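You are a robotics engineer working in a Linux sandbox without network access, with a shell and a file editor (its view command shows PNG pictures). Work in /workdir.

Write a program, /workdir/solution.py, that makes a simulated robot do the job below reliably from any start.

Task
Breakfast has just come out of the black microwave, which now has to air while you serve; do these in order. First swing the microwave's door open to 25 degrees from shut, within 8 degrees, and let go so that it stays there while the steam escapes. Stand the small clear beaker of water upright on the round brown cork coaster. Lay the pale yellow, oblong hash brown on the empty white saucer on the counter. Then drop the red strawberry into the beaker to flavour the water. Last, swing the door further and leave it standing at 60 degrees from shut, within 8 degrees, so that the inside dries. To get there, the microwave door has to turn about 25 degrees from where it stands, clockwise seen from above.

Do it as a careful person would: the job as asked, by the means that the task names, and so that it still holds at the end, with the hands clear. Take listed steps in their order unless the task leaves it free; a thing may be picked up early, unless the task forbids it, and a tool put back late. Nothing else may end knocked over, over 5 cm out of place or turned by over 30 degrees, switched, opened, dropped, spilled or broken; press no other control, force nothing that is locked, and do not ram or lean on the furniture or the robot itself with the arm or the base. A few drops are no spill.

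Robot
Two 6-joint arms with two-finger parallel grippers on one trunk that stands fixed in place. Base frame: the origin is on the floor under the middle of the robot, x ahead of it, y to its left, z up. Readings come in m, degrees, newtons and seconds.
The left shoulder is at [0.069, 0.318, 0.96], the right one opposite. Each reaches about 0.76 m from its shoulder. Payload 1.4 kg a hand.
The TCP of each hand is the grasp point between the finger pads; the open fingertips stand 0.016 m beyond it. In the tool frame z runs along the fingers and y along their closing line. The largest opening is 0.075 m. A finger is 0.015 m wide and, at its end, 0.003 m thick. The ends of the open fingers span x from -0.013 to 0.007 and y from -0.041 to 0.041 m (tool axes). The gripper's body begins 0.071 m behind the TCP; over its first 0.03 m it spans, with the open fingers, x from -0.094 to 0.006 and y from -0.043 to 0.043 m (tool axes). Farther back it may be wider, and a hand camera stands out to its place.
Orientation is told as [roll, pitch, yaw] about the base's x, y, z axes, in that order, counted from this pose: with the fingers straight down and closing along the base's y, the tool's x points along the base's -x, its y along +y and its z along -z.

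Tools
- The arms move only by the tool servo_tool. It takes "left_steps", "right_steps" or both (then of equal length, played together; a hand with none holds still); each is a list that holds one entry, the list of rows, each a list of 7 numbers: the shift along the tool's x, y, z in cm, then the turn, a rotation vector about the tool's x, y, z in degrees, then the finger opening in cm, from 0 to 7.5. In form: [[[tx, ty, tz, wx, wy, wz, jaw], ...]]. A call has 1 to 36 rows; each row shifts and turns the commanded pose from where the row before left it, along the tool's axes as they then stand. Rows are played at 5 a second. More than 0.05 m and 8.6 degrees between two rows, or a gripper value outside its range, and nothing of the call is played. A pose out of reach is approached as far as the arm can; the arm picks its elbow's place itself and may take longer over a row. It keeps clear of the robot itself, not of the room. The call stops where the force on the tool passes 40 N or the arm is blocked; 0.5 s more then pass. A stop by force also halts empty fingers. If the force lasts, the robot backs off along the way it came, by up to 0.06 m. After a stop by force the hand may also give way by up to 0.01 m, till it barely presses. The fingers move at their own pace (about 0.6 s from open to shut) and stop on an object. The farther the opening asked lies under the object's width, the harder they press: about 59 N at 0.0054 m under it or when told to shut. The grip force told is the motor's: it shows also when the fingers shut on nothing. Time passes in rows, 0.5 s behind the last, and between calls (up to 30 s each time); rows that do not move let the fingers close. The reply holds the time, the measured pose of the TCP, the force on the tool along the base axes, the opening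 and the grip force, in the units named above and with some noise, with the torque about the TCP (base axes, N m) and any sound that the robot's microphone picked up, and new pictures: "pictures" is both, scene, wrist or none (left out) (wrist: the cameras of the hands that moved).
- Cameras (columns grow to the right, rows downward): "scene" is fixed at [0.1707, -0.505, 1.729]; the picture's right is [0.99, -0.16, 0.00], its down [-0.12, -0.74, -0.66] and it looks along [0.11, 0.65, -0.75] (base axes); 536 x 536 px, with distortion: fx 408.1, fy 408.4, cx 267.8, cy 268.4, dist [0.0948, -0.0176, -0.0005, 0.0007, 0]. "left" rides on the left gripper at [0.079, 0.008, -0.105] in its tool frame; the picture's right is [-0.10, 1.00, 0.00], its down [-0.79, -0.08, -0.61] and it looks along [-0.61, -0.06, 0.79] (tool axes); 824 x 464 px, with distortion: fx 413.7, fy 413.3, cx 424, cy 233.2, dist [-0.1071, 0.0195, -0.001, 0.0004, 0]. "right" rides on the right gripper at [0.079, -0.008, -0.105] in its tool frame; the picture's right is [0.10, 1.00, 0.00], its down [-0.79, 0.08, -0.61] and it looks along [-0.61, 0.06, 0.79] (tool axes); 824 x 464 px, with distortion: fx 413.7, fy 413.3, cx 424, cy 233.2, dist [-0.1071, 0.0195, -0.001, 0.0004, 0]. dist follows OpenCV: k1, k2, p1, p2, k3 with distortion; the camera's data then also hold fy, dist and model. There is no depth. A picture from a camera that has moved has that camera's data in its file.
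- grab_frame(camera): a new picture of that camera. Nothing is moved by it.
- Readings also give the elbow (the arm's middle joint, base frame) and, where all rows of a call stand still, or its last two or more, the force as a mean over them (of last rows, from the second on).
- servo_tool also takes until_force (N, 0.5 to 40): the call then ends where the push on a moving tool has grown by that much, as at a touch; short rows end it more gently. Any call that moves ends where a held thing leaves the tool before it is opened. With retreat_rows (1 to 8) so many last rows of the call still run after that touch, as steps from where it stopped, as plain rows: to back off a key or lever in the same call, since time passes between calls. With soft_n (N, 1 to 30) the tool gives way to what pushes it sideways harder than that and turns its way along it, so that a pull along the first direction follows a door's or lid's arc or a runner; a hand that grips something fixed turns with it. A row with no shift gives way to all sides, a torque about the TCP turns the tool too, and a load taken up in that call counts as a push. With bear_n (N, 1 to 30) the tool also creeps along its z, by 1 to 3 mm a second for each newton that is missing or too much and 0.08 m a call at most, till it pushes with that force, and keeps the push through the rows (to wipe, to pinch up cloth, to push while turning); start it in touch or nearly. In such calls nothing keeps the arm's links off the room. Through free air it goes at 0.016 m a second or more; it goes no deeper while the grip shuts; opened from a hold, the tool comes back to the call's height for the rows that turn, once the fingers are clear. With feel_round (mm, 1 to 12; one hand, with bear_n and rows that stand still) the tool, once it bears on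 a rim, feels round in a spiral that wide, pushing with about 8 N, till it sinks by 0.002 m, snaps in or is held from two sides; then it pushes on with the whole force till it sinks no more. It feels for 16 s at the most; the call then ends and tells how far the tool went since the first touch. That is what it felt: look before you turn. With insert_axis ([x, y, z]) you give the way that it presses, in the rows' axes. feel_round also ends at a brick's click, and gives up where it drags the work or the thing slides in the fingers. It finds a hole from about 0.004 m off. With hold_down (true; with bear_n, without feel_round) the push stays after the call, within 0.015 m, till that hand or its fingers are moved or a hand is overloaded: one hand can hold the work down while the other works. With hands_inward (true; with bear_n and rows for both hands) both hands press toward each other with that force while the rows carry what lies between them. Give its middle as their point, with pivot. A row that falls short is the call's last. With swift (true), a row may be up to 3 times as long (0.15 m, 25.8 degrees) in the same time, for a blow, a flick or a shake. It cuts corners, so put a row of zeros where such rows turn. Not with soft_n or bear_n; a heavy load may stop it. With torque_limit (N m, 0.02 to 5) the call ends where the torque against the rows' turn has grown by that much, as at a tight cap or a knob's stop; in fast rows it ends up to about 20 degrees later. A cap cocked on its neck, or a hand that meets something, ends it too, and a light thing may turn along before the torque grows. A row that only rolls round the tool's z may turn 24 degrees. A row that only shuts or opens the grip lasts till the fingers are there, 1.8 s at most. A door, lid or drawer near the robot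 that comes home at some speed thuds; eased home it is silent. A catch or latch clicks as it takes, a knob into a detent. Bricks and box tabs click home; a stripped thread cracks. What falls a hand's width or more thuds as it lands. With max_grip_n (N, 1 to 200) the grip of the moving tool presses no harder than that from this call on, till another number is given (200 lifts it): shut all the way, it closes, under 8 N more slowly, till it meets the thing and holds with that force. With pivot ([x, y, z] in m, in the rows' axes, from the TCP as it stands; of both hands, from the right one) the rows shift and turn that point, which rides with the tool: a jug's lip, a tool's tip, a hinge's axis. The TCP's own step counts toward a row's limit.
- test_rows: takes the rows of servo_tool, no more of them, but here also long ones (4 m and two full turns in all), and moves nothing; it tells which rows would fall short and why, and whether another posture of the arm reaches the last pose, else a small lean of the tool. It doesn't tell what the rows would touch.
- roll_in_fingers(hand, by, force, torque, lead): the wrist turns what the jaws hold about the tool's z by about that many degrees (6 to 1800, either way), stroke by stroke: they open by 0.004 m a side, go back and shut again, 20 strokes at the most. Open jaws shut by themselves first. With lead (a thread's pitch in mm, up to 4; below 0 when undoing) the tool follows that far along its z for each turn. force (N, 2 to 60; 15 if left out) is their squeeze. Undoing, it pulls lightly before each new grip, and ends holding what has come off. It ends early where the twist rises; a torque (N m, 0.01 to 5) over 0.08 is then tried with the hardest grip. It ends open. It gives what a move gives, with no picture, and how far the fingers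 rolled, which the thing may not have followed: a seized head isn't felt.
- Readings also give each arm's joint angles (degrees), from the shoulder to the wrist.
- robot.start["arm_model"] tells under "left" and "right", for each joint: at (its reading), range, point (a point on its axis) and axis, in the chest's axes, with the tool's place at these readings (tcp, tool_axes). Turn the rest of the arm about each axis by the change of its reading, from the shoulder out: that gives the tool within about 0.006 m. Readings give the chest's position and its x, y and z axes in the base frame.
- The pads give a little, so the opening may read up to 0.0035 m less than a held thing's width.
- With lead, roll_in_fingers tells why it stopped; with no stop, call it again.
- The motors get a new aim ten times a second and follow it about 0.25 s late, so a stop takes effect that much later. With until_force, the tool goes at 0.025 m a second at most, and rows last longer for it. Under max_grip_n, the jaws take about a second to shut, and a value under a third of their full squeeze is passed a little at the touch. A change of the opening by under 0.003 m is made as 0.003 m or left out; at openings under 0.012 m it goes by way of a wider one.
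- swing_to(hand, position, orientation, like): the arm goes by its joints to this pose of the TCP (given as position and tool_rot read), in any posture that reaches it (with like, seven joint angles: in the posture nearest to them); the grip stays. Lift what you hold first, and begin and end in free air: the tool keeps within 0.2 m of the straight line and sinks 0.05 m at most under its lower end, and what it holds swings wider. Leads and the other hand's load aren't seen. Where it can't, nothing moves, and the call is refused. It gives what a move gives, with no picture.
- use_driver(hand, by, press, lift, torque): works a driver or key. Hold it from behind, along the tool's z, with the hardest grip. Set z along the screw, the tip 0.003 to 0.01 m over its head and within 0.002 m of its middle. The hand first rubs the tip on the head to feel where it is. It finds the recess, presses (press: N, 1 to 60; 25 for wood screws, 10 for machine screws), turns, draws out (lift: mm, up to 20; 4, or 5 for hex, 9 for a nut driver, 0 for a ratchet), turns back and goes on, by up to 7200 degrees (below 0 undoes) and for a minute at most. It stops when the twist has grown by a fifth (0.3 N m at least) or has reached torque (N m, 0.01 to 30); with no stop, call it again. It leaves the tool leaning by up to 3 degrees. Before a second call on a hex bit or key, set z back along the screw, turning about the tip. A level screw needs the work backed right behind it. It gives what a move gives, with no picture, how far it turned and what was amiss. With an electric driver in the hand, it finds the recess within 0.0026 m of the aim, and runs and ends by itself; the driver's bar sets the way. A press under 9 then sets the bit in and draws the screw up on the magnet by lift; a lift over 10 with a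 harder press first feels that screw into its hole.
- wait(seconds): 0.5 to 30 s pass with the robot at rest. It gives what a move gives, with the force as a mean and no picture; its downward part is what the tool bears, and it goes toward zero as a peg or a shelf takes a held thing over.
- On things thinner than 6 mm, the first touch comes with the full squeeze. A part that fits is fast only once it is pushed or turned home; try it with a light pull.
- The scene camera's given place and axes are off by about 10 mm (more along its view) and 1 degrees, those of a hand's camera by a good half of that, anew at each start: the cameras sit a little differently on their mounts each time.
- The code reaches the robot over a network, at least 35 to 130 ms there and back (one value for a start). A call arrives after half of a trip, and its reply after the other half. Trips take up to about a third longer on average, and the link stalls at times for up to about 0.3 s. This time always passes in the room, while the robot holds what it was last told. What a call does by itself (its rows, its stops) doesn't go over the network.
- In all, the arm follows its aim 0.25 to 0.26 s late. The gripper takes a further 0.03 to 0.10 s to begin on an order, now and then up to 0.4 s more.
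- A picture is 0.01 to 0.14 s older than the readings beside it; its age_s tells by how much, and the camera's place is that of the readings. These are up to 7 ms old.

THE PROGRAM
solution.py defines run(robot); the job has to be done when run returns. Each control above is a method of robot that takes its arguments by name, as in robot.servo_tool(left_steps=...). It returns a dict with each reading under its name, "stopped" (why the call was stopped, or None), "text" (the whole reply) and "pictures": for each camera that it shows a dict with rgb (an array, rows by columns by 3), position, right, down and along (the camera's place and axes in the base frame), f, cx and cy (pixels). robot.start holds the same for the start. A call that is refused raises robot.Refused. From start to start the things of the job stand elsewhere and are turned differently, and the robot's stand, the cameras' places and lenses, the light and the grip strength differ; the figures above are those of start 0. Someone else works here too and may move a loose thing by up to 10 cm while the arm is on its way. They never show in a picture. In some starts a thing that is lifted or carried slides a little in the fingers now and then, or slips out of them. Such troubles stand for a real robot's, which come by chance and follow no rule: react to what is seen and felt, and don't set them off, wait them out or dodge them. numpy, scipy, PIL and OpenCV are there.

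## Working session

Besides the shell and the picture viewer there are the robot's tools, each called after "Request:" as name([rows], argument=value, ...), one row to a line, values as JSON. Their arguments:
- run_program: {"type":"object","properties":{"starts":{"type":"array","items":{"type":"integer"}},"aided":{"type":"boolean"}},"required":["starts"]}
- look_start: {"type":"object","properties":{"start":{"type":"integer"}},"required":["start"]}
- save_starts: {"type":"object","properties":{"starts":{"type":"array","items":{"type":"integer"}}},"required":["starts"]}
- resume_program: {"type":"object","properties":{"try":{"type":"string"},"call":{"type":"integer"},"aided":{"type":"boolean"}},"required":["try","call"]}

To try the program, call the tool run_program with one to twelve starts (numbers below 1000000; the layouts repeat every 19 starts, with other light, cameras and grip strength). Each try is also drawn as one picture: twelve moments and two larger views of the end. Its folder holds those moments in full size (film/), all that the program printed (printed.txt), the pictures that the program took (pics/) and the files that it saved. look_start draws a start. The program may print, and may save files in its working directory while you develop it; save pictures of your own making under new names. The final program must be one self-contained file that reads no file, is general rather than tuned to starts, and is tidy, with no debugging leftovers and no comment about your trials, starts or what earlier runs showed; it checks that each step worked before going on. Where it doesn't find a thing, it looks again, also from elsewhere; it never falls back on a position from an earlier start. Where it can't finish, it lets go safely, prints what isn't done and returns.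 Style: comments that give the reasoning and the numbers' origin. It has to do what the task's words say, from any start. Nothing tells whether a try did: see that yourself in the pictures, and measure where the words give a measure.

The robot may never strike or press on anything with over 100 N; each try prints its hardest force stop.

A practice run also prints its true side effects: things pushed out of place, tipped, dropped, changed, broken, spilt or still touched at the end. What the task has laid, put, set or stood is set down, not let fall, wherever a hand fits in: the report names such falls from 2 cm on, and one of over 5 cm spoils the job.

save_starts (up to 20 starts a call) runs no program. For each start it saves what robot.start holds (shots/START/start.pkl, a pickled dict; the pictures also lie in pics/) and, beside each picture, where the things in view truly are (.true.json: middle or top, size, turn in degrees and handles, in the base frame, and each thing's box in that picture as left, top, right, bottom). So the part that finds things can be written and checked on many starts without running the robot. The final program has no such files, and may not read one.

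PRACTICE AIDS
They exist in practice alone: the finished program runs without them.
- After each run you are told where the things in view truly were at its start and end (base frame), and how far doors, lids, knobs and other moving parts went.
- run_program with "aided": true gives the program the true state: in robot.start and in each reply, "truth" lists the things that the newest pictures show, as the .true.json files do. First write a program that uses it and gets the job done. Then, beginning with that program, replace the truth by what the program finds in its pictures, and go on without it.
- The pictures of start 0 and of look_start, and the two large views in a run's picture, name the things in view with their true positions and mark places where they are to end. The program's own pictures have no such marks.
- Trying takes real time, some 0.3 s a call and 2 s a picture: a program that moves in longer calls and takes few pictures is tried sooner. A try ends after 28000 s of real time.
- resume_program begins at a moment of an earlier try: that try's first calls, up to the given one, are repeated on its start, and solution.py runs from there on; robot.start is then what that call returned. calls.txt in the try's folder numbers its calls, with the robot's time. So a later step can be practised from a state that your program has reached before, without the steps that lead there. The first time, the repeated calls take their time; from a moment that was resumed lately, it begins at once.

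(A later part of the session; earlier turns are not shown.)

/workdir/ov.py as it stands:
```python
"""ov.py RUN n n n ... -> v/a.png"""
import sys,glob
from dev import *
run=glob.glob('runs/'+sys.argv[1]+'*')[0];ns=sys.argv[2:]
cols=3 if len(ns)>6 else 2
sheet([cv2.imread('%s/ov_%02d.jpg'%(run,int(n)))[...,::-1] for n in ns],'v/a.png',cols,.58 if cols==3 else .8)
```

```bash
cd /workdir && cat src/c_map.py
```

```text
# ---------------------------------------------------------------------------------- map

# How far an outline may be shifted and turned (rad) from where it is first tried.
SEARCH_SPREAD = np.array([0.012, 0.012, 0.004, 0.02, 0.02, 0.4])


class Thing:
    """What is known of a thing; slot indexes its x, y and heading in the filter's state."""

    def __init__(self, shape, slot):
        self.shape, self.slot, self.name = shape, slot, shape.name
        self.known = False  # whether the state holds its place
        self.held = False  # by a hand or, the strawberry, by the beaker
        self.fresh = False  # whether the newest picture showed it
        self.handled = False  # whether a hand has had it
        self.lift = 0.0  # of its foot above the counter

    @property
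    def located(self):
        return self.known or self.held


class Map:
    """Kalman filter over the counter's height, both arms' errors and the things' places."""
    # Outline points of one thing share their errors (blur, shadow, a rough model), so all of
    # them together count as this many measurements.
    POINTS_PER_OUTLINE = 8
    # A sighting that needs the state changed by over 5 standard deviations shows a moved thing.
    GATE = 25.0

    def __init__(self):
        self.state, spread = np.array([COUNTER_HEIGHT]), [0.008]

        def new_slot(spreads):
            spread.extend(spreads)
            self.state = np.append(self.state, np.zeros(len(spreads)))
            return np.arange(len(spread) - len(spreads), len(spread))

        self.arm_slots = {side: new_slot([1.0] * (ERROR_TERMS + 6)) for side in (1, -1)}
        self.things = {shape: Thing(shape, new_slot([0, 0, 0])) for shape in LOOSE_THINGS}
        self.oven = Thing(OVEN, new_slot([0, 0, 0, 0]))  # the fourth is the door's angle
        self.covariance = np.diag(np.square(spread))
        self.looked_from = {side: (np.zeros(3), np.eye(3)) for side in (1, -1)}
        self.counter_colour = {}  # of each side's camera

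    @property
    def level(self):
        return self.state[0]

    @property
    def door_angle(self):
        return self.state[self.oven.slot[3]]

    def heading(self, thing):
        return self.state[thing.slot[2]]

    def pose(self, shape, state=None):
        """Position and axes of a loose thing, the microwave, its door or the handle."""
        state = self.state if state is None else state
        thing = self.things.get(shape, self.oven)
        x, y, heading = state[thing.slot[:3]]
        if shape in (DOOR, HANDLE):
            heading -= state[thing.slot[3]]
        return np.array([x, y, state[0] + thing.lift]), about_z(heading)

    def place(self, shape):
        return self.pose(shape)[0]

    def points(self, shape):
        position, axes = self.pose(shape)
        return shape.points @ axes.T + position

    def standing(self):
        """The loose things whose place on the counter is known."""
        return [thing for thing in self.things.values() if thing.known and not thing.held]

    def reset(self, slot, values, spreads):
        """Forgets what was known of these entries of the state."""
        self.state[slot] = values
        self.covariance[slot, :] = self.covariance[:, slot] = 0
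        self.covariance[slot, slot] = np.square(spreads)

    def put(self, thing, position, heading, spread):
        turnable = len(thing.shape.headings) > 1
        self.reset(thing.slot, [position[0], position[1], heading * turnable],
                   [spread, spread, 30 * turnable])
        thing.known, thing.held = True, False

    def doubt_door(self, angle, spread):
        self.reset(self.oven.slot[3:], [angle], [spread])
        self.oven.fresh = False

    # ------------------------------------------------------------------ the arms' errors

    def fading(self, side, position, axes):
        """How much of the local error at the last picture still holds at these poses."""
        then = self.looked_from[side]
        way = norm(position - then[0]) + 0.1 * norm(turn_between(then[1], axes))
        return np.exp(-0.5 * (way / LOCAL_RANGE) ** 2)

    def error_matrix(self, side, position, axes):
        position, axes = np.reshape(position, (-1, 3)), np.reshape(axes, (-1, 3, 3))
        chain = Chain(side, joints_for(side, position, axes))
        local = self.fading(side, position, axes)[:, None, None] * np.diag(LOCAL_SPREAD)
        return np.concatenate([error_terms(side, chain), local], axis=2)

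    def error(self, side, position, axes):
        error = self.error_matrix(side, position, axes) @ self.state[self.arm_slots[side]]
        return error.reshape(np.shape(position)[:-1] + (6,))

    def true_pose(self, side, position, axes):
        """Where the tool is when it reads these poses."""
        error = self.error(side, position, axes)
        return position + error[..., 3:], turn(error[..., :3]) @ axes

    def read_pose(self, side, position, axes):
        """What the tool reads when it is at these poses."""
        read = position, axes
        for _ in range(3):
            error = self.error(side, *read)
            read = position - error[..., 3:], turn(-error[..., :3]) @ axes
        return read

    # ------------------------------------------------------------------------- pictures

    def open_view(self, side, read, mount, picture, gap):
        """Prepares a picture taken at the read pose of the tool."""
        local = self.arm_slots[side][-6:]
        kept = self.fading(side, *read)
        self.state[local] *= kept
        self.covariance[local, :] *= kept
        self.covariance[:, local] *= kept
        # The small extra stands for friction and for the picture being a little old.
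        self.covariance[local, local] += 1 - kept ** 2 + 0.03
        self.looked_from[side] = read
        matrix = self.error_matrix(side, *read)[0]

        def camera_at(state):
            error = matrix @ state[self.arm_slots[side]]
            axes = turn(error[:3]) @ read[1]
            return read[0] + error[3:] + axes @ mount[0], axes @ mount[1]

        view = View(picture, gap, side, camera_at)
        view.camera = camera_at(self.state)
        view.mask_hand(mount)
        x, y = grid(np.arange(0.32, 0.48, 0.006), np.arange(-0.25, 0.75, 0.006))
        counter = np.stack([x, y, self.level + 0 * x], axis=-1)
        for thing in self.standing():
            counter = counter[norm((counter - self.place(thing.shape))[:, :2])
                              > thing.shape.radius + 0.01]
        self.counter_colour.setdefault(side, view.take_colours(counter, self.counter_colour.get(side)))
        return view

    def absorb(self, sighting):
        """Iterated Kalman update with an outline; returns False if it fails the gate."""
        view, shape = sighting.view, sighting.shape
        thing = self.things.get(shape, self.oven)
        used = np.concatenate([[0], self.arm_slots[view.side], thing.slot])
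        noise = sighting.tolerance ** 2 * max(len(sighting.local) / self.POINTS_PER_OUTLINE, 1)

        def residuals(state):
            return sighting.residuals(*self.pose(shape, state), view.camera_at(state))

        state = self.state
        for _ in range(3):
            now = residuals(state)
            slopes = np.zeros((len(now), len(state)))
            for index, nudged in zip(used, state + 1e-5 * np.eye(len(state))[used]):
                slopes[:, index] = (residuals(nudged) - now) / 1e-5
            cross = self.covariance @ slopes.T
            expected = slopes @ cross + noise * np.eye(len(now))
            weights = np.linalg.solve(expected, slopes @ (state - self.state) - now)
            state = self.state + cross @ weights
        surprise = weights @ slopes @ cross @ weights
        if surprise > self.GATE:
            return False
        self.state = state
        self.covariance = self.covariance - cross @ np.linalg.solve(expected, cross.T)
        self.covariance = (self.covariance + self.covariance.T) / 2
        view.camera = view.camera_at(state)
        view.matched = True
        return True

    def hidden(self, view, shape):
        """Mask of the known things that stand before this one; flat dishes hide nothing."""
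        def distance(other):
            return norm(self.place(other) + other.height * UP - view.camera[0])

        mask = np.zeros(view.free.shape, np.uint8)
        if shape in self.things:
            for other in self.standing():
                if other.shape not in (shape, *DISHES) and (
                        not self.things[shape].known or distance(other.shape) < distance(shape)
                        or (shape in DISHES and other.lift > 0)):
                    mask |= view.cover(self.points(other.shape))
        return cv2.dilate(mask, np.ones((5, 5)))

    def sight(self, view, shape, position, headings, **options):
        """The best outline near the position, of those begun at the given headings."""
        spread = SEARCH_SPREAD * [1, 1, 1, 1, 1, len(shape.headings) > 1]
        hidden = self.hidden(view, shape)
        sightings = [Sighting(view, shape, position, about_z(heading), spread, hidden, **options)
                     for heading in headings]
        return max(sightings, key=lambda sighting: sighting.merit)

    def follow(self, view, thing):
        """Finds a known thing where it is expected, or marks it as lost if it plainly isn't."""
        shape = thing.shape
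        sighting = self.sight(view, shape, self.place(shape), [self.heading(thing)])
        if shape is STRAWBERRY and sighting.convincing(0.8, 0.4):
            # Seen end on, the berry is round: such a view may have got its heading wrong,
            # and may itself only overrule a heading that fits much worse.
            other = self.sight(view, shape, sighting.position, shape.headings)
            turned = norm(turn_between(other.axes, self.pose(shape)[1])) > 0.5
            sight = other.position - view.camera[0]
            end_on = abs(sight @ other.axes[:, 0]) > 0.6 * norm(sight)
            if turned and other.merit > sighting.merit + (0.2 if end_on else 0.06):
                self.put(thing, self.place(shape), heading_of(other.axes), 0.006)
                sighting = other
        # Past a load only a short piece of outline shows, and then nearly all of it has to fit.
        fits = sighting.convincing(0.35, 0.6) or sighting.convincing(0.2, 0.9)
        thing.fresh = fits and self.absorb(sighting)
        # The berry is red in any shade, and so small that clutter has edges to fit it.
        if not thing.fresh and sighting.visible >= 0.35 and shape is not STRAWBERRY:
            shaded = self.sight(view, shape, self.place(shape), [self.heading(thing)], by_colour=False)
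            thing.fresh = shaded.convincing(0.35, 0.6) and self.absorb(shaded)
        return sighting

    def discover(self, view, thing, support):
        """Searches the whole picture for a thing that is new, lost or not where it was."""
        shape = thing.shape
        places = [place + self.lift_at(shape, place) * UP for place in likely_places(view, shape, self.level)
                  if view.steepness(place) > 24]
        # These places are good to about 0.01 m, which is many pixels from nearby.
        sightings = [self.sight(view, shape, place, shape.headings,
                                reach=int(np.clip(0.01 * view.picture["f"] / view.depth(place), 12, 30)))
                     for place in places]
        sightings = [sighting for sighting in sightings if sighting.convincing(0.7, support)]
        if not sightings:
            return
        best = max(sightings, key=lambda sighting: sighting.merit)
        if thing.known:
            # It may be where it was, and only the arm's error was larger than expected.
            same = self.sight(view, shape, best.position, [self.heading(thing)])
            if same.convincing(0.7, 0.6) and self.absorb(same):
                thing.fresh = True
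                return
        before = self.state.copy(), self.covariance.copy(), thing.known, thing.lift
        self.put(thing, best.position, heading_of(best.axes), 0.05)
        thing.lift = self.lift_at(shape, best.position)
        thing.fresh = self.absorb(best)
        if not thing.fresh:
            self.state, self.covariance, thing.known, thing.lift = before

    def lift_at(self, shape, position):
        """Height above the counter of what would carry the shape at the position."""
        for dish, reach, height in ((COASTER, COASTER.radius, COASTER.height),
                                    (SAUCER, 0.04, IN_SAUCER)):
            if shape not in DISHES and self.things[dish].known \
                    and norm((position - self.place(dish))[:2]) < reach:
                return height
        return 0.0

    def in_beaker(self, view):
        """Whether the view shows the strawberry's red in the beaker's water.

        It shows from above only, for the beaker's wall washes the red out.
        """
        water = view.cover(BEAKER.seen + self.place(BEAKER)) * view.free
        red = (view.channels[1] > 0.35) & (view.channels[2] > -0.25)
        share = (red * water).sum() / max(water.sum(), 1)
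        return share > 0.03  # the berry makes 0.1 to 0.3 of it, things behind the beaker 0.01

    def door_doubt(self):
        return np.sqrt(self.covariance[self.oven.slot[3], self.oven.slot[3]])

    def sight_handle(self, view):
        """The handle, where it stands bright before the black door, or None."""
        if self.oven.known:
            doubt = 3 * self.door_doubt()
            # From nearby, the arm's error alone can shift the bar by its own width.
            angles, aside = grid(np.linspace(-doubt, doubt, 1 + 2 * int(doubt / 0.4)),
                                 np.linspace(-0.015, 0.015, 13))
            axes = about_z(self.heading(self.oven) - self.door_angle - angles)
            hinges = self.place(OVEN) + aside[:, None] * axes[..., 1]
            # The nearer to what is expected, the likelier.
            weights = 1 - 0.2 * (angles / max(doubt, 1)) ** 2 - 0.1 * (aside / 0.015) ** 2
        else:
            # The door is shut at first and faces the robot roughly, somewhere at its left.
            feet = grid(np.arange(0.3, 0.6, 0.006), np.arange(0.3, 0.7, 0.003), [self.level])
            hinges = np.stack(feet, axis=-1) - HANDLE_AT
            axes = np.broadcast_to(np.eye(3), (len(hinges), 3, 3))
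            weights = front_merit(view, hinges)
        merit = weights * bar_merit(view, hinges, axes)
        best = merit.argmax()
        if merit[best] > 0.1:  # a plain bar gives 0.5
            spread = SEARCH_SPREAD * [1, 1, 1, 1, 1, 0]
            return Sighting(view, HANDLE, hinges[best], axes[best], spread, reach=9)
        return None

    def sight_door(self, view):
        """The dark outline of the door (while shut, of the whole box) that fits best."""
        shape = OVEN if self.door_angle < 1 else DOOR
        hinge, axes = self.pose(shape)
        count = int(2.5 * self.door_doubt() / 1.5)  # 1.5 degrees move the free edge by 0.01 m
        spread = SEARCH_SPREAD * [1, 1, 1, 0, 0, 0.08]
        return max((Sighting(view, shape, hinge, about_z(1.5 * step) @ axes, spread, reach=16)
                    for step in range(-count, count + 1)), key=lambda sighting: sighting.merit)

    def follow_microwave(self, view):
        """Measures the door's angle by its handle and by its outline."""
        oven = self.oven
        if not oven.known and view.camera[0][1] < 0.2:  # from far aside, its distance can't be told
            return
        handle = self.sight_handle(view)
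        if handle and handle.convincing(0.3 if oven.known else 0.6, 0.7):
            if not oven.known:
                self.reset(oven.slot, [*handle.position[:2], 0, 0], [0.05, 0.05, 4.0, 0.0])
            oven.fresh = self.absorb(handle)
            oven.known = oven.known or oven.fresh
        if oven.known:
            body = self.sight_door(view)
            if body.convincing(0.15 if oven.fresh else 0.25, 0.55):
                oven.fresh = (self.absorb(body) and self.door_doubt() < 1.2) or oven.fresh

    def take_in(self, view):
        """Updates the map with all that the picture shows."""
        for thing in [*self.things.values(), self.oven]:
            thing.fresh = False
            if thing.known:  # half a millimetre for what the shape's model gets wrong
                self.covariance[thing.slot[:2], thing.slot[:2]] += 0.0005 ** 2
        loose = [thing for thing in self.things.values() if not thing.held]
        missed = []
        for thing in loose:
            # Seen more flatly than this, a dish is a sliver that fits any bright line.
            if thing.known and view.steepness(self.place(thing.shape)) > 17:
                sighting = self.follow(view, thing)
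                if sighting.visible > 0.7 and sighting.filled < 0.2:
                    missed.append(thing)
        for thing in loose:
            if not thing.fresh:  # it takes more to move a thing whose place isn't seen empty
                self.discover(view, thing, 0.72 if thing in missed or not thing.known else 0.85)
        for thing in missed:
            if not thing.fresh:  # once more, now that the other things have fixed the camera
                sighting = self.follow(view, thing)
                thing.known = thing.fresh or sighting.visible <= 0.7 or sighting.filled >= 0.2
        berry = self.things[STRAWBERRY]
        if berry.handled and not berry.located:
            berry.held = self.things[BEAKER].known and self.in_beaker(view)
        self.follow_microwave(view)
        view.scores.clear()
```

```bash
cd /workdir && cat src/f_job.py
```

```text
# ---------------------------------------------------------------------------------- job

@dataclass
class Grip:
    """How a thing is taken and where it goes."""
    pinch: tuple  # the point of the tool that comes to lie over the thing's origin,
    height: float  # this high, or as much higher as keeps the fingertips off the counter
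    width: float  # the opening on the thing
    opening: float  # the opening on the way to it
    release: float  # and to let it go
    force: float
    hover: float  # from this far back the fingertips pass over it
    onto: Shape  # what it is put on or in
    rest: float  # the height of its foot over the counter when it is let go
    tips: float  # the least height of the fingertips over that
    above: float  # how much higher it arrives, to clear the rim of its goal
    # The holds to choose from, the best of each first: the hand's heading from the thing's,
    # a skew added to that, tilt, lean, and a shift along the thing.
    turns: tuple
    skews: tuple
    tilts: tuple
    leans: tuple = (0,)
    shifts: tuple = (0,)


TIP_CLEARANCE = 0.003  # of the fingertips over the counter: twice the error left after looking
GRIPS = {
    # Held well above its centre of mass, the beaker hangs upright by itself.
    BEAKER: Grip(pinch=(0, 0, 0), height=0.056, width=0.059, opening=WIDE_OPEN, release=WIDE_OPEN,
                 force=15, hover=0.075, onto=COASTER, rest=COASTER.height, tips=0, above=0.035,
                 turns=tuple(range(0, 360, 12)), skews=(0,), tilts=(30, 20, 10, 40, 48)),
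    # Soft food keeps a dent from 7 N on. Both are taken across, where they are widest.
    HASH_BROWN: Grip(pinch=(0, 0, 0.010), height=0.008, width=0.054, opening=0.068, release=0.063,
                     force=2.2, hover=0.036, onto=SAUCER, rest=IN_SAUCER, tips=0, above=0.025,
                     turns=(0, 180), skews=(0, 8, -8, 16, -16),
                     tilts=(10, 0, 5, 15, 20, 25, 30, 38, 46, -5, -10, -20),
                     leans=(0, 6, -6), shifts=(0, 0.01, -0.01)),
    # Fingertips that open inside the beaker would wedge in it, so they stay above its rim.
    STRAWBERRY: Grip(pinch=(-0.002, 0, 0.006), height=0.0155, width=0.033, opening=0.055, release=0.041,
                     force=1.5, hover=0.045, onto=BEAKER, rest=COASTER.height + BEAKER.height,
                     tips=0.011, above=0.016,
                     turns=(0, 180), skews=(0, 12, -12, 24, -24, 36, -36),
                     tilts=(10, 0, 20, 30, 40, 48, -10), leans=(0, 10, -10, 18, -18)),
}

# Poses (x, y, z, heading, tilt) in front of the counter and 0.2 m above it. From the first
# ones the cameras see the whole worktop and the microwave; at the others an arm waits.
SURVEY = {"left": ((0.24, 0.42, 1.05, 25, 33), (0.25, 0.36, 1.05, 12, 28), (0.25, 0.32, 1.04, 0, 16),
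                   (0.28, 0.20, 1.05, -10, 14), (0.28, 0.05, 1.05, -30, 16)),
          "right": ((0.28, -0.15, 1.05, 20, 14), (0.28, 0.0, 1.05, 30, 20), (0.28, -0.02, 1.04, 0, 22))}
PARKING = {"left": ((0.24, 0.31, 1.04, 0, 18), (0.24, 0.25, 1.05, -15, 18)),
           "right": ((0.24, -0.26, 1.04, 10, 18), (0.24, -0.21, 1.05, 20, 18))}
HANDLE_OPENING, HANDLE_FORCE = 0.042, 40  # the catch may take up to 40 N
HANDLE_RELEASE = 0.027  # a finger that opened farther might nudge the door behind the bar
# From this height the fingers clear the beaker, wherever it may have been put.
SEARCH_HEIGHT = 0.125
AWKWARD = 7  # the cost of a hold that leaves only about 0.007 of room
ATTEMPTS = 8


def listed(poses):
    return [(np.array(pose[:3]), hand_axes(*pose[3:])) for pose in poses]


def tips_above(pose, opening, height):
    """The tool poses, raised if need be to keep the fingertips at this height."""
    corners = block([-0.005, -opening / 2, 0.016], [0.007, opening / 2, 0.016])
    lowest = pose[0][..., 2] + (pose[1][..., 2, :] @ corners.T).min(axis=-1)
    return pose[0] + np.multiply.outer(np.maximum(height - lowest, 0), UP), pose[1]


def cheapest(cost, count):
    """Indices of the count lowest finite costs."""
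    order = np.argsort(cost)[:count]
    return order[np.isfinite(cost[order])]


class Job:
    def __init__(self, robot):
        self.world = Map()
        self.room = Room(self.world)
        self.left, self.right = self.hands = [Hand(robot, name, self.room) for name in ("left", "right")]
        self.left.other, self.right.other = self.right, self.left
        self.tried = []  # the tool poses of the holds begun in the present step

    def repetition(self, poses):
        """A cost that makes a second attempt differ from the first, if another hold is as good."""
        return sum(1.5 * np.exp(-(way_length(tried, poses) / 0.04) ** 2) for tried in self.tried)

    # -------------------------------------------------------------------------- looking

    def look(self, hand, shot=None):
        """Takes a picture and updates the map and the pose of what the hand holds."""
        read, picture, gap = shot or hand.photograph()
        view = self.world.open_view(hand.side, read, hand.mount, picture, gap)
        if hand.load:
            self.check_load(hand, view)
        self.world.take_in(view)
        if self.room.clutter and not hand.load and view.matched:
            self.room.clutter.carve(view)
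        return view

    def survey(self):
        """Finds the cameras' mounts, the things, the microwave and the clutter."""
        for hand in self.hands:
            hand.set_jaw(WIDE_OPEN)
            hand.move(raised(hand.pose, max(0.97 - hand.pose[0][2], 0)), step=TRAVEL)
        self.park(self.right)
        views = []
        for hand in self.hands:
            shots = []
            for pose in listed(SURVEY[hand.name]):
                hand.travel([pose])
                shots.append(hand.photograph())
            for pose in listed(PARKING[hand.name]) + listed(SURVEY[hand.name]):
                if hand.find_mount(shots):
                    break
                hand.travel([(pose[0] + [0.04, 0, 0], pose[1])])  # more counter behind the tips
                shots.append(hand.photograph())
            views += [self.look(hand, shot) for shot in shots]
            self.park(hand)
        # The early pictures carve the clutter with what is known of the arms' errors by now.
        self.room.clutter = Clutter(self.world)
        state = self.world.state.copy()
        for slots in self.world.arm_slots.values():
            state[slots[-6:]] = 0
        for view in views:
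            view.camera = view.camera_at(state)
            self.room.clutter.carve(view)
        return True

    def park(self, hand):
        spots = listed(PARKING[hand.name])
        if min(way_length(hand.pose, spot) for spot in spots) > 0.03:
            hand.travel(spots)

    def nearest_hand(self, point):
        return min(self.hands, key=lambda hand: norm((hand.pose[0] - point)[:2]) - 0.5 * hand.side * point[1])

    def viewpoints(self, hand, point, tilts):
        """Reachable poses, the best first, that point the fingers at the point from afar."""
        heading, tilt, distance = grid(range(-100, 101, 20), tilts, (0.13, 0.16, 0.2))
        axes = hand_axes(heading, tilt)
        position = point - distance[:, None] * axes[..., 2]
        cost = hand.strain(position, axes) + 3 * way_length(hand.pose, (position, axes))
        cost += 0.04 * abs(tilt - tilts[0])  # the first tilt shows most, which outweighs the way
        return [(position[index], axes[index]) for index in cheapest(cost, 60)]

    def inspect(self, hand, point, found, tilts=(0, 15, 30), views=3):
        """Looks at the point from different sides till found() holds."""
        self.park(hand.other)
        poses = self.viewpoints(hand, point, tilts)
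        for _ in range(views):
            if not poses:
                break
            taken = poses[hand.travel(poses[:6])]
            self.look(hand)
            if found():
                return True
            poses = [pose for pose in poses if norm(turn_between(pose[1], taken[1])) > 0.55]
        return False

    def find(self, thing):
        """Makes sure that the map holds the thing, searching the worktop if it doesn't."""
        if thing.located:
            return
        for hand in self.hands:
            hand.rise(SEARCH_HEIGHT)
        last = self.world.place(thing.shape)
        if last[:2].any() and self.inspect(self.nearest_hand(last), last, lambda: thing.located):
            return
        for hand in self.hands:
            self.park(hand.other)
            for shift, swing in ((0, 0), (0.04, 12)):  # the fingers hide other parts the second time
                for position, axes in listed(SURVEY[hand.name]):
                    try:
                        hand.travel([(position + [shift, 0, 0], about_z(swing) @ axes)])
                    except Trouble:
                        continue
                    self.look(hand)
                    if thing.located:
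                        return
        raise Trouble(f"the {thing.name} is nowhere to be seen")

    # ------------------------------------------------------------------------- the door

    def handle_poses(self, angle, aside, tilt, height):
        """Tool poses on the handle; aside is 0 when facing the door, 90 from its free edge."""
        hinge, _ = self.world.pose(OVEN)
        heading = self.world.heading(self.world.oven) - angle
        position = hinge + about_z(heading) @ HANDLE_AT + np.multiply.outer(height, UP)
        return position, hand_axes(heading + aside, tilt)

    def door_plans(self, hand, target):
        """Ways to hold the handle from the door's angle to the target, the best first."""
        aside, slide, tilt, height = grid(range(-20, 111, 10), range(-30, 31, 15),
                                          (55, 65, 75, 85), (0.14, 0.17, 0.195))
        # The round bar lets the hand slide about it, but the less the better.
        cost = (slide / 30) ** 2 + ((tilt - 80) / 40) ** 2
        start = self.world.door_angle
        if start < 5:  # the catch is pulled open best from straight in front
            cost += (aside / 50) ** 2
        cost += self.repetition(self.handle_poses(np.full(len(cost), start), aside, tilt, height))
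        for share, back in ((0, 0), (1, 0), (0.5, 0), (0, 0.06), (1, 0.05)):
            live = np.isfinite(cost)
            angle = start + share * (target - start)
            poses = self.handle_poses(np.full(live.sum(), angle), (aside + share * slide)[live],
                                      tilt[live], height[live])
            cost[live] += 0.4 * hand.strain(*backed_off(poses, back), gap=HANDLE_OPENING,
                                            without=[HANDLE], door_angles=angle)
        return [(aside[i], slide[i], tilt[i], height[i]) for i in cheapest(cost, 8)]

    def see_door(self, hand):
        oven = self.world.oven
        self.find(oven)
        if not oven.fresh:
            position, axes = self.world.pose(HANDLE)
            if not self.inspect(hand, position + axes @ HANDLE_AT + 0.14 * UP,
                                lambda: oven.fresh, tilts=(60, 45, 75)):
                self.world.doubt_door(self.world.door_angle, 15)
                raise Trouble("the door's handle is not where it should be")

    def pull_door(self, hand, target):
        world = self.world
        plans = self.door_plans(hand, target)
        if not plans:  # no one hold lasts all the way; the next attempt goes on from half way
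            target = (world.door_angle + target) / 2
            plans = self.door_plans(hand, target)
        self.park(hand.other)
        hand.set_jaw(WIDE_OPEN, max_grip_n=HANDLE_FORCE)
        aside, slide, tilt, height = plans[hand.travel(
            [backed_off(self.handle_poses(world.door_angle, plan[0], *plan[2:]), 0.06) for plan in plans])]
        self.tried.append(self.handle_poses(world.door_angle, aside, tilt, height))
        self.look(hand)
        if not world.oven.fresh:
            # While it is shut, the oven can be searched for afresh.
            world.oven.known = world.door_doubt() > 0
            hand.move(backed_off(hand.pose, 0.05))
            raise Trouble("the door's handle is not in front of the hand")
        hand.set_jaw(HANDLE_OPENING)
        start = world.door_angle
        on_handle = self.handle_poses(start, aside, tilt, height)
        hand.move(backed_off(on_handle, 0.025))
        hand.settle(0.002)
        try:
            hand.move(on_handle, until_force=TOUCH_FORCE)
            hand.set_jaw(0)
            if not 0.008 < hand.gap < 0.02:
                raise Trouble("the fingers missed the door's handle")
            shares = np.linspace(0, 1, int(abs(target - start) / 1.2) + 3)
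            shares = 0.5 - 0.5 * np.cos(np.pi * shares)
            arc = self.handle_poses(start + shares * (target - start), aside + shares * slide,
                                    np.full(len(shares), tilt), np.full(len(shares), height))
            hand.play(*world.read_pose(hand.side, *arc))
        finally:
            # The door stands where the hand is now, unless the bar slipped out on the way.
            hinge, axes = world.pose(OVEN)
            reach = (hand.pose[0] - hinge) @ axes
            angle = np.degrees(np.arctan2(-reach[0], -reach[1]) - np.arctan2(-HANDLE_AT[0], -HANDLE_AT[1]))
            world.doubt_door(max(angle, 0), 2 if hand.gap > 0.008 else 15)
            hand.set_jaw(HANDLE_RELEASE if hand.jaw == 0 else hand.jaw)
            hand.move(backed_off(hand.pose, 0.05))
            hand.set_jaw(WIDE_OPEN)
        self.look(hand)

    def swing_door(self, target):
        """One attempt; True once the door is seen to stand within 4 of the 8 degrees allowed."""
        hand = self.left
        self.find(self.world.oven)
        if abs(self.world.door_angle - target) > 4:
            self.pull_door(hand, target)
        self.see_door(hand)
        return abs(self.world.door_angle - target) <= 4

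    # ------------------------------------------------------------------ the loose things

    def grasp_poses(self, shape, turns, skews, tilts, leans, shifts):
        grip = GRIPS[shape]
        place, turned = self.world.pose(shape)
        axes = hand_axes(heading_of(turned) + turns + skews, tilts, leans)
        position = place + np.multiply.outer(shifts, turned[:, 0]) + grip.height * UP - axes @ grip.pinch
        return tips_above((position, axes), grip.opening, place[2] + TIP_CLEARANCE)

    def load_after(self, shape, plan, pose):
        """How the thing lies in fingers that shut at the pose: centred and square to them."""
        turns, _, tilts, _, _ = plan
        position = (self.world.place(shape) - pose[0]) @ pose[1] * [1, 0, 1]
        return shape, position, hand_axes(turns, tilts).T

    def goal_of(self, shape):
        """Where the thing's foot is to be when it is let go."""
        grip = GRIPS[shape]
        return self.world.place(grip.onto) * [1, 1, 0] + (self.world.level + grip.rest) * UP

    @staticmethod
< truncated lines 296-336 >
...e] += weight * hand.strain(pose[0][live], pose[1][live], **around)
            for index in cheapest(cost, 30):
                pose = poses[0][index], poses[1][index]
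                load = self.load_after(shape, holds[:, index], pose)
                total = cost[index] + self.release_plans(hand, load, self.goal_of(shape), pose[1])[2].min()
                if np.isfinite(total):
                    plans.append((total, hand, holds[:, index]))
        return sorted(plans, key=lambda plan: plan[0])

    def choose_holds(self, shape):
        """The hand that is to take the thing, and its best holds."""
        thing, place = self.world.things[shape], self.world.place(shape)
        for hand in self.hands:  # the plans count on the idle arm being out of the way
            if hand.pose[0][1] * hand.side < 0.2:
                self.park(hand)
        plans = self.grasp_plans(shape)

        def easy():
            plans[:] = self.grasp_plans(shape) if thing.known else []
            return not thing.known or plans and plans[0][0] < AWKWARD

        # Pictures from above carve away what only seems to be in the way.
        if not plans or plans[0][0] > AWKWARD and not self.tried:
            self.inspect(self.nearest_hand(place), place, easy)
        if not plans:
            raise Trouble(f"no hand can take the {shape.name} where it was")
        taker = plans[0][1]
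        return taker, [hold for _, hand, hold in plans if hand is taker][:6]

    def under(self, point):
        """The things that the point lies on or in."""
        return [thing.shape for thing in self.world.standing()
                if point[2] > self.world.level + 0.002
                and norm((point - self.world.place(thing.shape))[:2]) < thing.shape.radius]

    def pick_up(self, shape):
        """Takes the thing and returns the hand; looks twice on the way, for it may be moved."""
        world, grip, thing = self.world, GRIPS[shape], self.world.things[shape]
        hand, plans = self.choose_holds(shape)
        self.park(hand.other)
        holds = [self.grasp_poses(shape, *plan) for plan in plans]
        try:
            plan = plans[hand.travel([backed_off(hold, grip.hover) for hold in holds])]
        except Trouble:
            self.tried += holds
            raise
        hand.set_jaw(grip.opening, max_grip_n=NO_GRIP_LIMIT)
        planned = grasp = self.grasp_poses(shape, *plan)
        self.tried.append(grasp)
        try:
            for back, allowed in ((grip.hover / 2, 0.012), (0, 0.005), (0, 0.004)):
                self.look(hand)
                if not (thing.fresh if allowed > 0.004 else thing.known):
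                    raise Trouble(f"the {shape.name} is not in front of the hand")
                planned, grasp = grasp, self.grasp_poses(shape, *plan)
                if norm(grasp[0] - planned[0]) > allowed or norm(turn_between(grasp[1], planned[1])) > 0.2:
                    raise Trouble(f"the {shape.name} has been moved")
                goal = backed_off(grasp, back)
                hand.move(goal, until_force=TOUCH_FORCE)
                hand.settle()
            load = self.load_after(shape, plan, hand.pose)
            if shape is BEAKER:
                hand.grasp_firmly(grip.force)
            else:
                hand.grasp_gently(grip.width, grip.force)
            if not grip.width - 0.009 < hand.gap < grip.width + 0.012:
                raise Trouble(f"the fingers did not close on the {shape.name}")
        except Trouble as trouble:
            if isinstance(trouble, Blocked):  # holds like this one are the last to be tried again
                self.tried += [grasp] * 4
            hand.set_jaw(grip.opening)
            depth = (planned[0] - hand.pose[0]) @ hand.pose[1][:, 2]
            hand.move(backed_off(hand.pose, max(grip.hover - depth, 0)))
            hand.set_jaw(WIDE_OPEN)
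            raise
        hand.load = load
        thing.held = thing.handled = True
        return hand

    def check_load(self, hand, view):
        """Measures how the load lies in the fingers, and hides it from the map."""
        shape, position, axes = hand.load
        tcp, tool = hand.pose
        # It can slide along the pads and swing about the closing line. Water stays level.
        swing, start = (0.01, np.eye(3)) if shape is BEAKER else (0.15, tool @ axes)
        # A small outline says little about the distance, so the food is held to the shorter
        # way that it can slide: the berry sinks, the flat hash brown moves along.
        along, sinking = {BEAKER: (0.004, 0.005), HASH_BROWN: (0.004, 0.0015),
                          STRAWBERRY: (0.0007, 0.005)}[shape]
        spread = np.array([along, 0.001, sinking, 0.01, swing, swing])
        forward = np.cross(tool[:, 1], UP) / norm(tool[:2, 1])
        frame = np.stack([forward, tool[:, 1], np.cross(forward, tool[:, 1])], axis=-1)
        # A fit finds it from about 0.008 off, so some are begun where it would have slid to.
        slides = {BEAKER: [(0, 0, -0.01), (0, 0, -0.02)], HASH_BROWN: [(0.01, 0, 0), (-0.01, 0, 0)],
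                  STRAWBERRY: []}[shape]
        fits = [Sighting(view, shape, tcp + tool @ position + frame @ slide, start, spread, frame=frame,
                         reach=reach, by_colour=shape is not BEAKER)
                for slide in [(0, 0, 0), *slides] for reach in (10, 24)]
        for slid in fits[2:]:  # a slide is believed only if it fits clearly better
            slid.merit -= 0.08
        best = max(fits, key=lambda sighting: sighting.merit)
        if best.convincing(0.25, 0.55):
            hand.load = shape, (best.position - tcp) @ tool, axes if shape is BEAKER else tool.T @ best.axes
        outline = view.cover(shape.points @ (tool @ hand.load[2]).T + tcp + tool @ hand.load[1])
        view.free = view.free * (1 - cv2.dilate(outline, np.ones((7, 7))))

    def holds(self, hand):
        return hand.gap > GRIPS[hand.load[0]].width - 0.012

    def look_with_load(self, hand):
        if self.holds(hand):
            self.look(hand)
        if not self.holds(hand):
            raise Trouble(f"the {hand.load[0].name} slipped out of the fingers")

    def unload(self, hand, spread):
        """Enters the load in the map where it is now, or under there."""
        shape, position, axes = hand.load
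        tcp, tool = hand.pose
        thing, place = self.world.things[shape], tcp + tool @ position
        self.world.put(thing, place, heading_of(tool @ axes), spread)
        thing.lift, thing.fresh, hand.load = self.world.lift_at(shape, place), False, None

    def let_go(self, hand, release):
        """Lowers the load to the release pose, opens and draws back."""
        shape = hand.load[0]
        grip = GRIPS[shape]
        hand.move(raised(release, 0.008))
        hand.settle()
        # 3 mm too low, which the soft joints take up, so that it rests before it is let go.
        # But pushed up in the pads, the hash brown would make the fingers shut further.
        hand.move(raised(release, 0 if shape is HASH_BROWN else -0.003), step=0.004)
        self.unload(hand, 0.008)
        hand.set_jaw(grip.release)
        hand.sag = np.zeros(6)
        hand.move(backed_off(release, grip.hover))
        hand.set_jaw(WIDE_OPEN)
        if hand.gap < WIDE_OPEN - 0.005:  # the fingers are wedged in the beaker: put it back
            hand.move(raised(release, -0.003), step=0.004)
            hand.set_jaw(0.015, max_grip_n=NO_GRIP_LIMIT)
            hand.move(raised(release, grip.hover))
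            hand.set_jaw(WIDE_OPEN)

    def carry(self, hand, goal):
        """Brings the load over the goal, and returns its turn and pitch there."""
        turns, pitches, cost = self.release_plans(hand, hand.load, goal, hand.pose[1])
        plans = [(turns[index], pitches[index]) for index in cheapest(cost, 6)]
        above = GRIPS[hand.load[0]].above
        plan = plans[hand.travel([raised(self.release_poses(hand.load, goal, *plan), above)
                                  for plan in plans])]
        hand.settle(0.003)
        self.look_with_load(hand)
        return plan

    def look_around(self, hand, thing):
        """Looks for the thing past the load, which is kept level, from farther back."""
        position, axes = hand.pose
        behind = axes @ [1, 0, -1] * [1, 1, 0]  # the camera's side
        behind /= norm(behind)
        for back, swing in ((0.05, 25), (0.05, -25), (0.11, 25), (0.11, -25)):
            turned = about_z(swing)
            goal = position + back * turned @ behind + 0.02 * UP, turned @ axes
            if np.isfinite(hand.strain(goal[0][None], goal[1][None])[0]) and hand.route(goal):
                hand.travel([goal])
                self.look_with_load(hand)
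                if thing.fresh:
                    return
        raise Trouble(f"the {thing.name} is not to be seen past the {hand.load[0].name}")

    def set_down(self, hand):
        """Carries the load to its goal, makes sure that this is still there, and lets go."""
        shape = hand.load[0]
        onto = self.world.things[GRIPS[shape].onto]
        hand.move(raised(hand.pose, max(GRIPS[shape].above, 0.025)))
        hand.settle(0.004, allowed=2 * MOVE_ERROR)  # the joints give under the new weight
        self.look_with_load(hand)
        just_seen = False  # from beside it, for the load may hide it from straight above
        for _ in range(5):
            try:
                if onto.known:
                    plan = self.carry(hand, self.goal_of(shape))
                    release = self.release_poses(hand.load, self.goal_of(shape), *plan)
                    way = release[0] - hand.pose[0]
                if not (onto.fresh or onto.known and just_seen):
                    self.look_around(hand, onto)
                    just_seen = True
                elif norm(way[:2]) < 0.012 and way[2] < -0.008:  # the rest is straight down
                    return self.let_go(hand, release)
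            except Blocked:  # the load may have slid down and touched early
                if not hand.load:
                    return
                self.tried.append(hand.pose)
                self.look_with_load(hand)
        raise Trouble(f"the {onto.name} is not under the hand")

    def put_aside(self, hand, origin):
        """Sets the load down where it was taken from or, if that is no longer free, nearby."""
        world, shape = self.world, hand.load[0]
        x, y = grid(np.arange(0.34, 0.5, 0.02), np.arange(-0.2, 0.3, 0.02))
        spots = np.stack([x, y, world.level + 0 * x], axis=-1)
        spots = spots[self.room.distance(spots + 0.003 * UP, [], world.door_angle)[0] > shape.radius + 0.02]
        for spot in [origin, *spots[np.argsort(norm(spots - origin))[:6]]]:
            try:
                plan = self.carry(hand, spot)
                return self.let_go(hand, self.release_poses(hand.load, spot, *plan))
            except Trouble:
                if not hand.load or not self.holds(hand):
                    return

    def recover(self, hand, origin):
        """After trouble with a load: empties the hand and looks where the thing is now."""
        thing = self.world.things[hand.load[0]]
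        hand.set_jaw(0)  # shuts on nothing if the load is gone
        if self.holds(hand):
            self.put_aside(hand, origin)
        if hand.load and not self.holds(hand):
            self.unload(hand, 0.02)
            hand.rise(SEARCH_HEIGHT)
            hand.set_jaw(WIDE_OPEN)
        if not hand.load:
            self.confirm(hand, thing)

    def confirm(self, hand, thing):
        """Looks at a thing that has left the fingers till it is seen, wherever that is."""
        place = self.world.place(thing.shape)
        if thing.shape is STRAWBERRY:  # it lies in the beaker, or else has to be found anew
            thing.known = False

        def found():
            return thing.fresh or thing.held

        self.look(hand)
        if not found() and not self.inspect(hand, place, found):
            thing.known = False

    def at_goal(self, shape):
        world, thing = self.world, self.world.things[shape]
        if shape is STRAWBERRY:
            return thing.held
        # The beaker's foot is wholly on the coaster up to 0.021 from the middle.
        return thing.known and norm((world.place(shape) - self.goal_of(shape))[:2]) < 0.018

    def serve(self, shape):
        """One attempt; True once the thing is seen at its goal."""
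        for thing in self.world.things.values():
            self.find(thing)
        if self.at_goal(shape):
            return True
        origin = self.world.place(shape)
        hand = self.pick_up(shape)
        try:
            self.set_down(hand)
        except Trouble:
            if hand.load:
                self.recover(hand, origin)
            raise
        self.confirm(hand, self.world.things[shape])
        return self.at_goal(shape)

    # ------------------------------------------------------------------------ the whole

    def put_back(self):
        """Serves again what has since been seen away from its goal."""
        return all(self.serve(shape) for shape in (BEAKER, HASH_BROWN)
                   if self.world.things[shape].known and not self.at_goal(shape))

    def attempt(self, step):
        self.tried = []
        for _ in range(ATTEMPTS):
            try:
                if step():
                    return True
            except Trouble as trouble:
                print("Trouble:", trouble)
                if any(hand.load for hand in self.hands):
                    return False
        return False

    def finish(self):
        """Leaves the hands open and clear of everything."""
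        for hand in self.hands:
            try:
                if hand.load:  # no planned way was left, so it is lowered till it rests
                    tcp, tool = hand.pose
                    foot = (tcp + tool @ hand.load[1])[2] - self.world.level
                    try:
                        hand.move(raised(hand.pose, -foot), step=0.004, until_force=TOUCH_FORCE)
                    finally:
                        self.unload(hand, 0.02)
                        hand.set_jaw(WIDE_OPEN)
                hand.rise(SEARCH_HEIGHT)
            except Trouble as trouble:
                print("Trouble:", trouble)


def run(robot):
    job = Job(robot)
    steps = [("the look round", job.survey),
             ("the door at 25 degrees", lambda: job.swing_door(25)),
             ("the beaker on the coaster", lambda: job.serve(BEAKER)),
             ("the hash brown on the saucer", lambda: job.serve(HASH_BROWN)),
             ("the strawberry in the beaker", lambda: job.put_back() and job.serve(STRAWBERRY)),
             ("the door at 60 degrees", lambda: job.put_back() and job.swing_door(60))]
    for index, (name, step) in enumerate(steps):
        if not job.attempt(step):
            print("Not done:", ", ".join(name for name, _ in steps[index:]))
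            break
    job.finish()
```

```bash
cd /workdir && grep -n "" runs/025_start5715/log.txt | grep -v "^[0-9]*: #" | cut -c1-260 | tail -75
```

```text
178:>> pick_up strawberry
179:PLAN strawberry 0.9 left [180   0  10   0   0]
183:LOOK 28 l lev 0.8495 door 24.9 stra v1.0 s0.97 f0.9 x3|  
189:SETTLE 2.7 2.0 
191:LOOK 29 l lev 0.8498 door 24.9 stra v1.0 s0.98 f0.9 x6|  
194:SETTLE 4.6 0.3 
196:LOOK 30 l lev 0.8499 door 24.9 stra v1.0 s0.98 f0.9 x2|  
202:SETTLE 2.4 2.6 
214:>> set_down 
217:SETTLE 4.8 1.9 load
219:LOOK 31 l lev 0.8499 door 24.9   HELD strawberry [ 0.1  0.2 19.2] rot [  6.  -1. 155.] v0.6 s0.95 true []
221:SETTLE 1.0 1.0 load
223:LOOK 32 l lev 0.8502 door 24.9 coas v0.4 s1.00 f1.0 x0| sauc v0.3 s1.00 f0.6 x2| hash v0.4 s0.96 f1.0 x4| beak v1.0 s0.78 f0.9 x3|  HELD strawberry [-0.7  0.2 20.2] rot [ -4.  -0. 150.] v0.6 s0.95 true []
224:>> let_go 
228:SETTLE 2.0 0.3 load
230:JAW 0.041 left true [0.3642 0.1709 0.9617] h-9 t12 lean-1 z-level 0.1115
234:>> confirm 
236:LOOK 33 l lev 0.8504 door 24.9 coas v0.4 s1.00 f1.0 x3| sauc v0.5 s1.00 f0.8 x1| hash v0.8 s0.96 f1.0 x2| beak v1.0 s0.83 f0.5 x19| stra v0.7 s0.83 f0.6 x0|  
237:>> pick_up strawberry
239:PLAN strawberry NONE
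240:>> inspect 
243:LOOK 34 l lev 0.8504 door 24.9   
244:PLAN strawberry NONE
247:LOOK 35 l lev 0.8504 door 24.9   
248:PLAN strawberry NONE
249:!! pick_up no hand can take the strawberry where it was
250:>> pick_up strawberry
251:PLAN strawberry NONE
252:>> inspect 
255:LOOK 36 l lev 0.8504 door 24.9   
256:PLAN strawberry NONE
259:LOOK 37 l lev 0.8504 door 24.9   
260:PLAN strawberry NONE
261:!! pick_up no hand can take the strawberry where it was
262:>> pick_up strawberry
263:PLAN strawberry NONE
264:>> inspect 
267:LOOK 38 l lev 0.8504 door 24.9   
268:PLAN strawberry NONE
271:LOOK 39 l lev 0.8504 door 24.9   
272:PLAN strawberry NONE
273:!! pick_up no hand can take the strawberry where it was
274:>> pick_up strawberry
275:PLAN strawberry NONE
276:>> inspect 
279:LOOK 40 l lev 0.8504 door 24.9   
280:PLAN strawberry NONE
283:LOOK 41 l lev 0.8504 door 24.9   
284:PLAN strawberry NONE
285:!! pick_up no hand can take the strawberry where it was
286:>> pick_up strawberry
287:PLAN strawberry NONE
288:>> inspect 
291:LOOK 42 l lev 0.8504 door 24.9   
292:PLAN strawberry NONE
295:LOOK 43 l lev 0.8504 door 24.9   
296:PLAN strawberry NONE
297:!! pick_up no hand can take the strawberry where it was
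298:>> pick_up strawberry
299:PLAN strawberry NONE
300:>> inspect 
303:LOOK 44 l lev 0.8504 door 24.9   
304:PLAN strawberry NONE
307:LOOK 45 l lev 0.8504 door 24.9   
308:PLAN strawberry NONE
309:!! pick_up no hand can take the strawberry where it was
310:>> pick_up strawberry
311:PLAN strawberry NONE
312:>> inspect 
315:LOOK 46 l lev 0.8504 door 24.9   
316:PLAN strawberry NONE
319:LOOK 47 l lev 0.8504 door 24.9   
320:PLAN strawberry NONE
321:!! pick_up no hand can take the strawberry where it was
323:END 835s
```

```bash
cd /workdir && python ov.py 025_start5715 32 33 34 35 && ls runs/025_start5715 | head -80 | tr '\n' ' '
```

```text
calls.txt film film.png log.pkl log.txt ov_01.jpg ov_02.jpg ov_03.jpg ov_04.jpg ov_05.jpg ov_06.jpg ov_07.jpg ov_08.jpg ov_09.jpg ov_10.jpg ov_11.jpg ov_12.jpg ov_13.jpg ov_14.jpg ov_15.jpg ov_16.jpg ov_17.jpg ov_18.jpg ov_19.jpg ov_20.jpg ov_21.jpg ov_22.jpg ov_23.jpg ov_24.jpg ov_25.jpg ov_26.jpg ov_27.jpg ov_28.jpg ov_29.jpg ov_30.jpg ov_31.jpg ov_32.jpg ov_33.jpg ov_34.jpg ov_35.jpg ov_36.jpg ov_37.jpg ov_38.jpg ov_39.jpg ov_40.jpg ov_41.jpg ov_42.jpg ov_43.jpg ov_44.jpg ov_45.jpg ov_46.jpg ov_47.jpg pics printed.txt solution.py 
```

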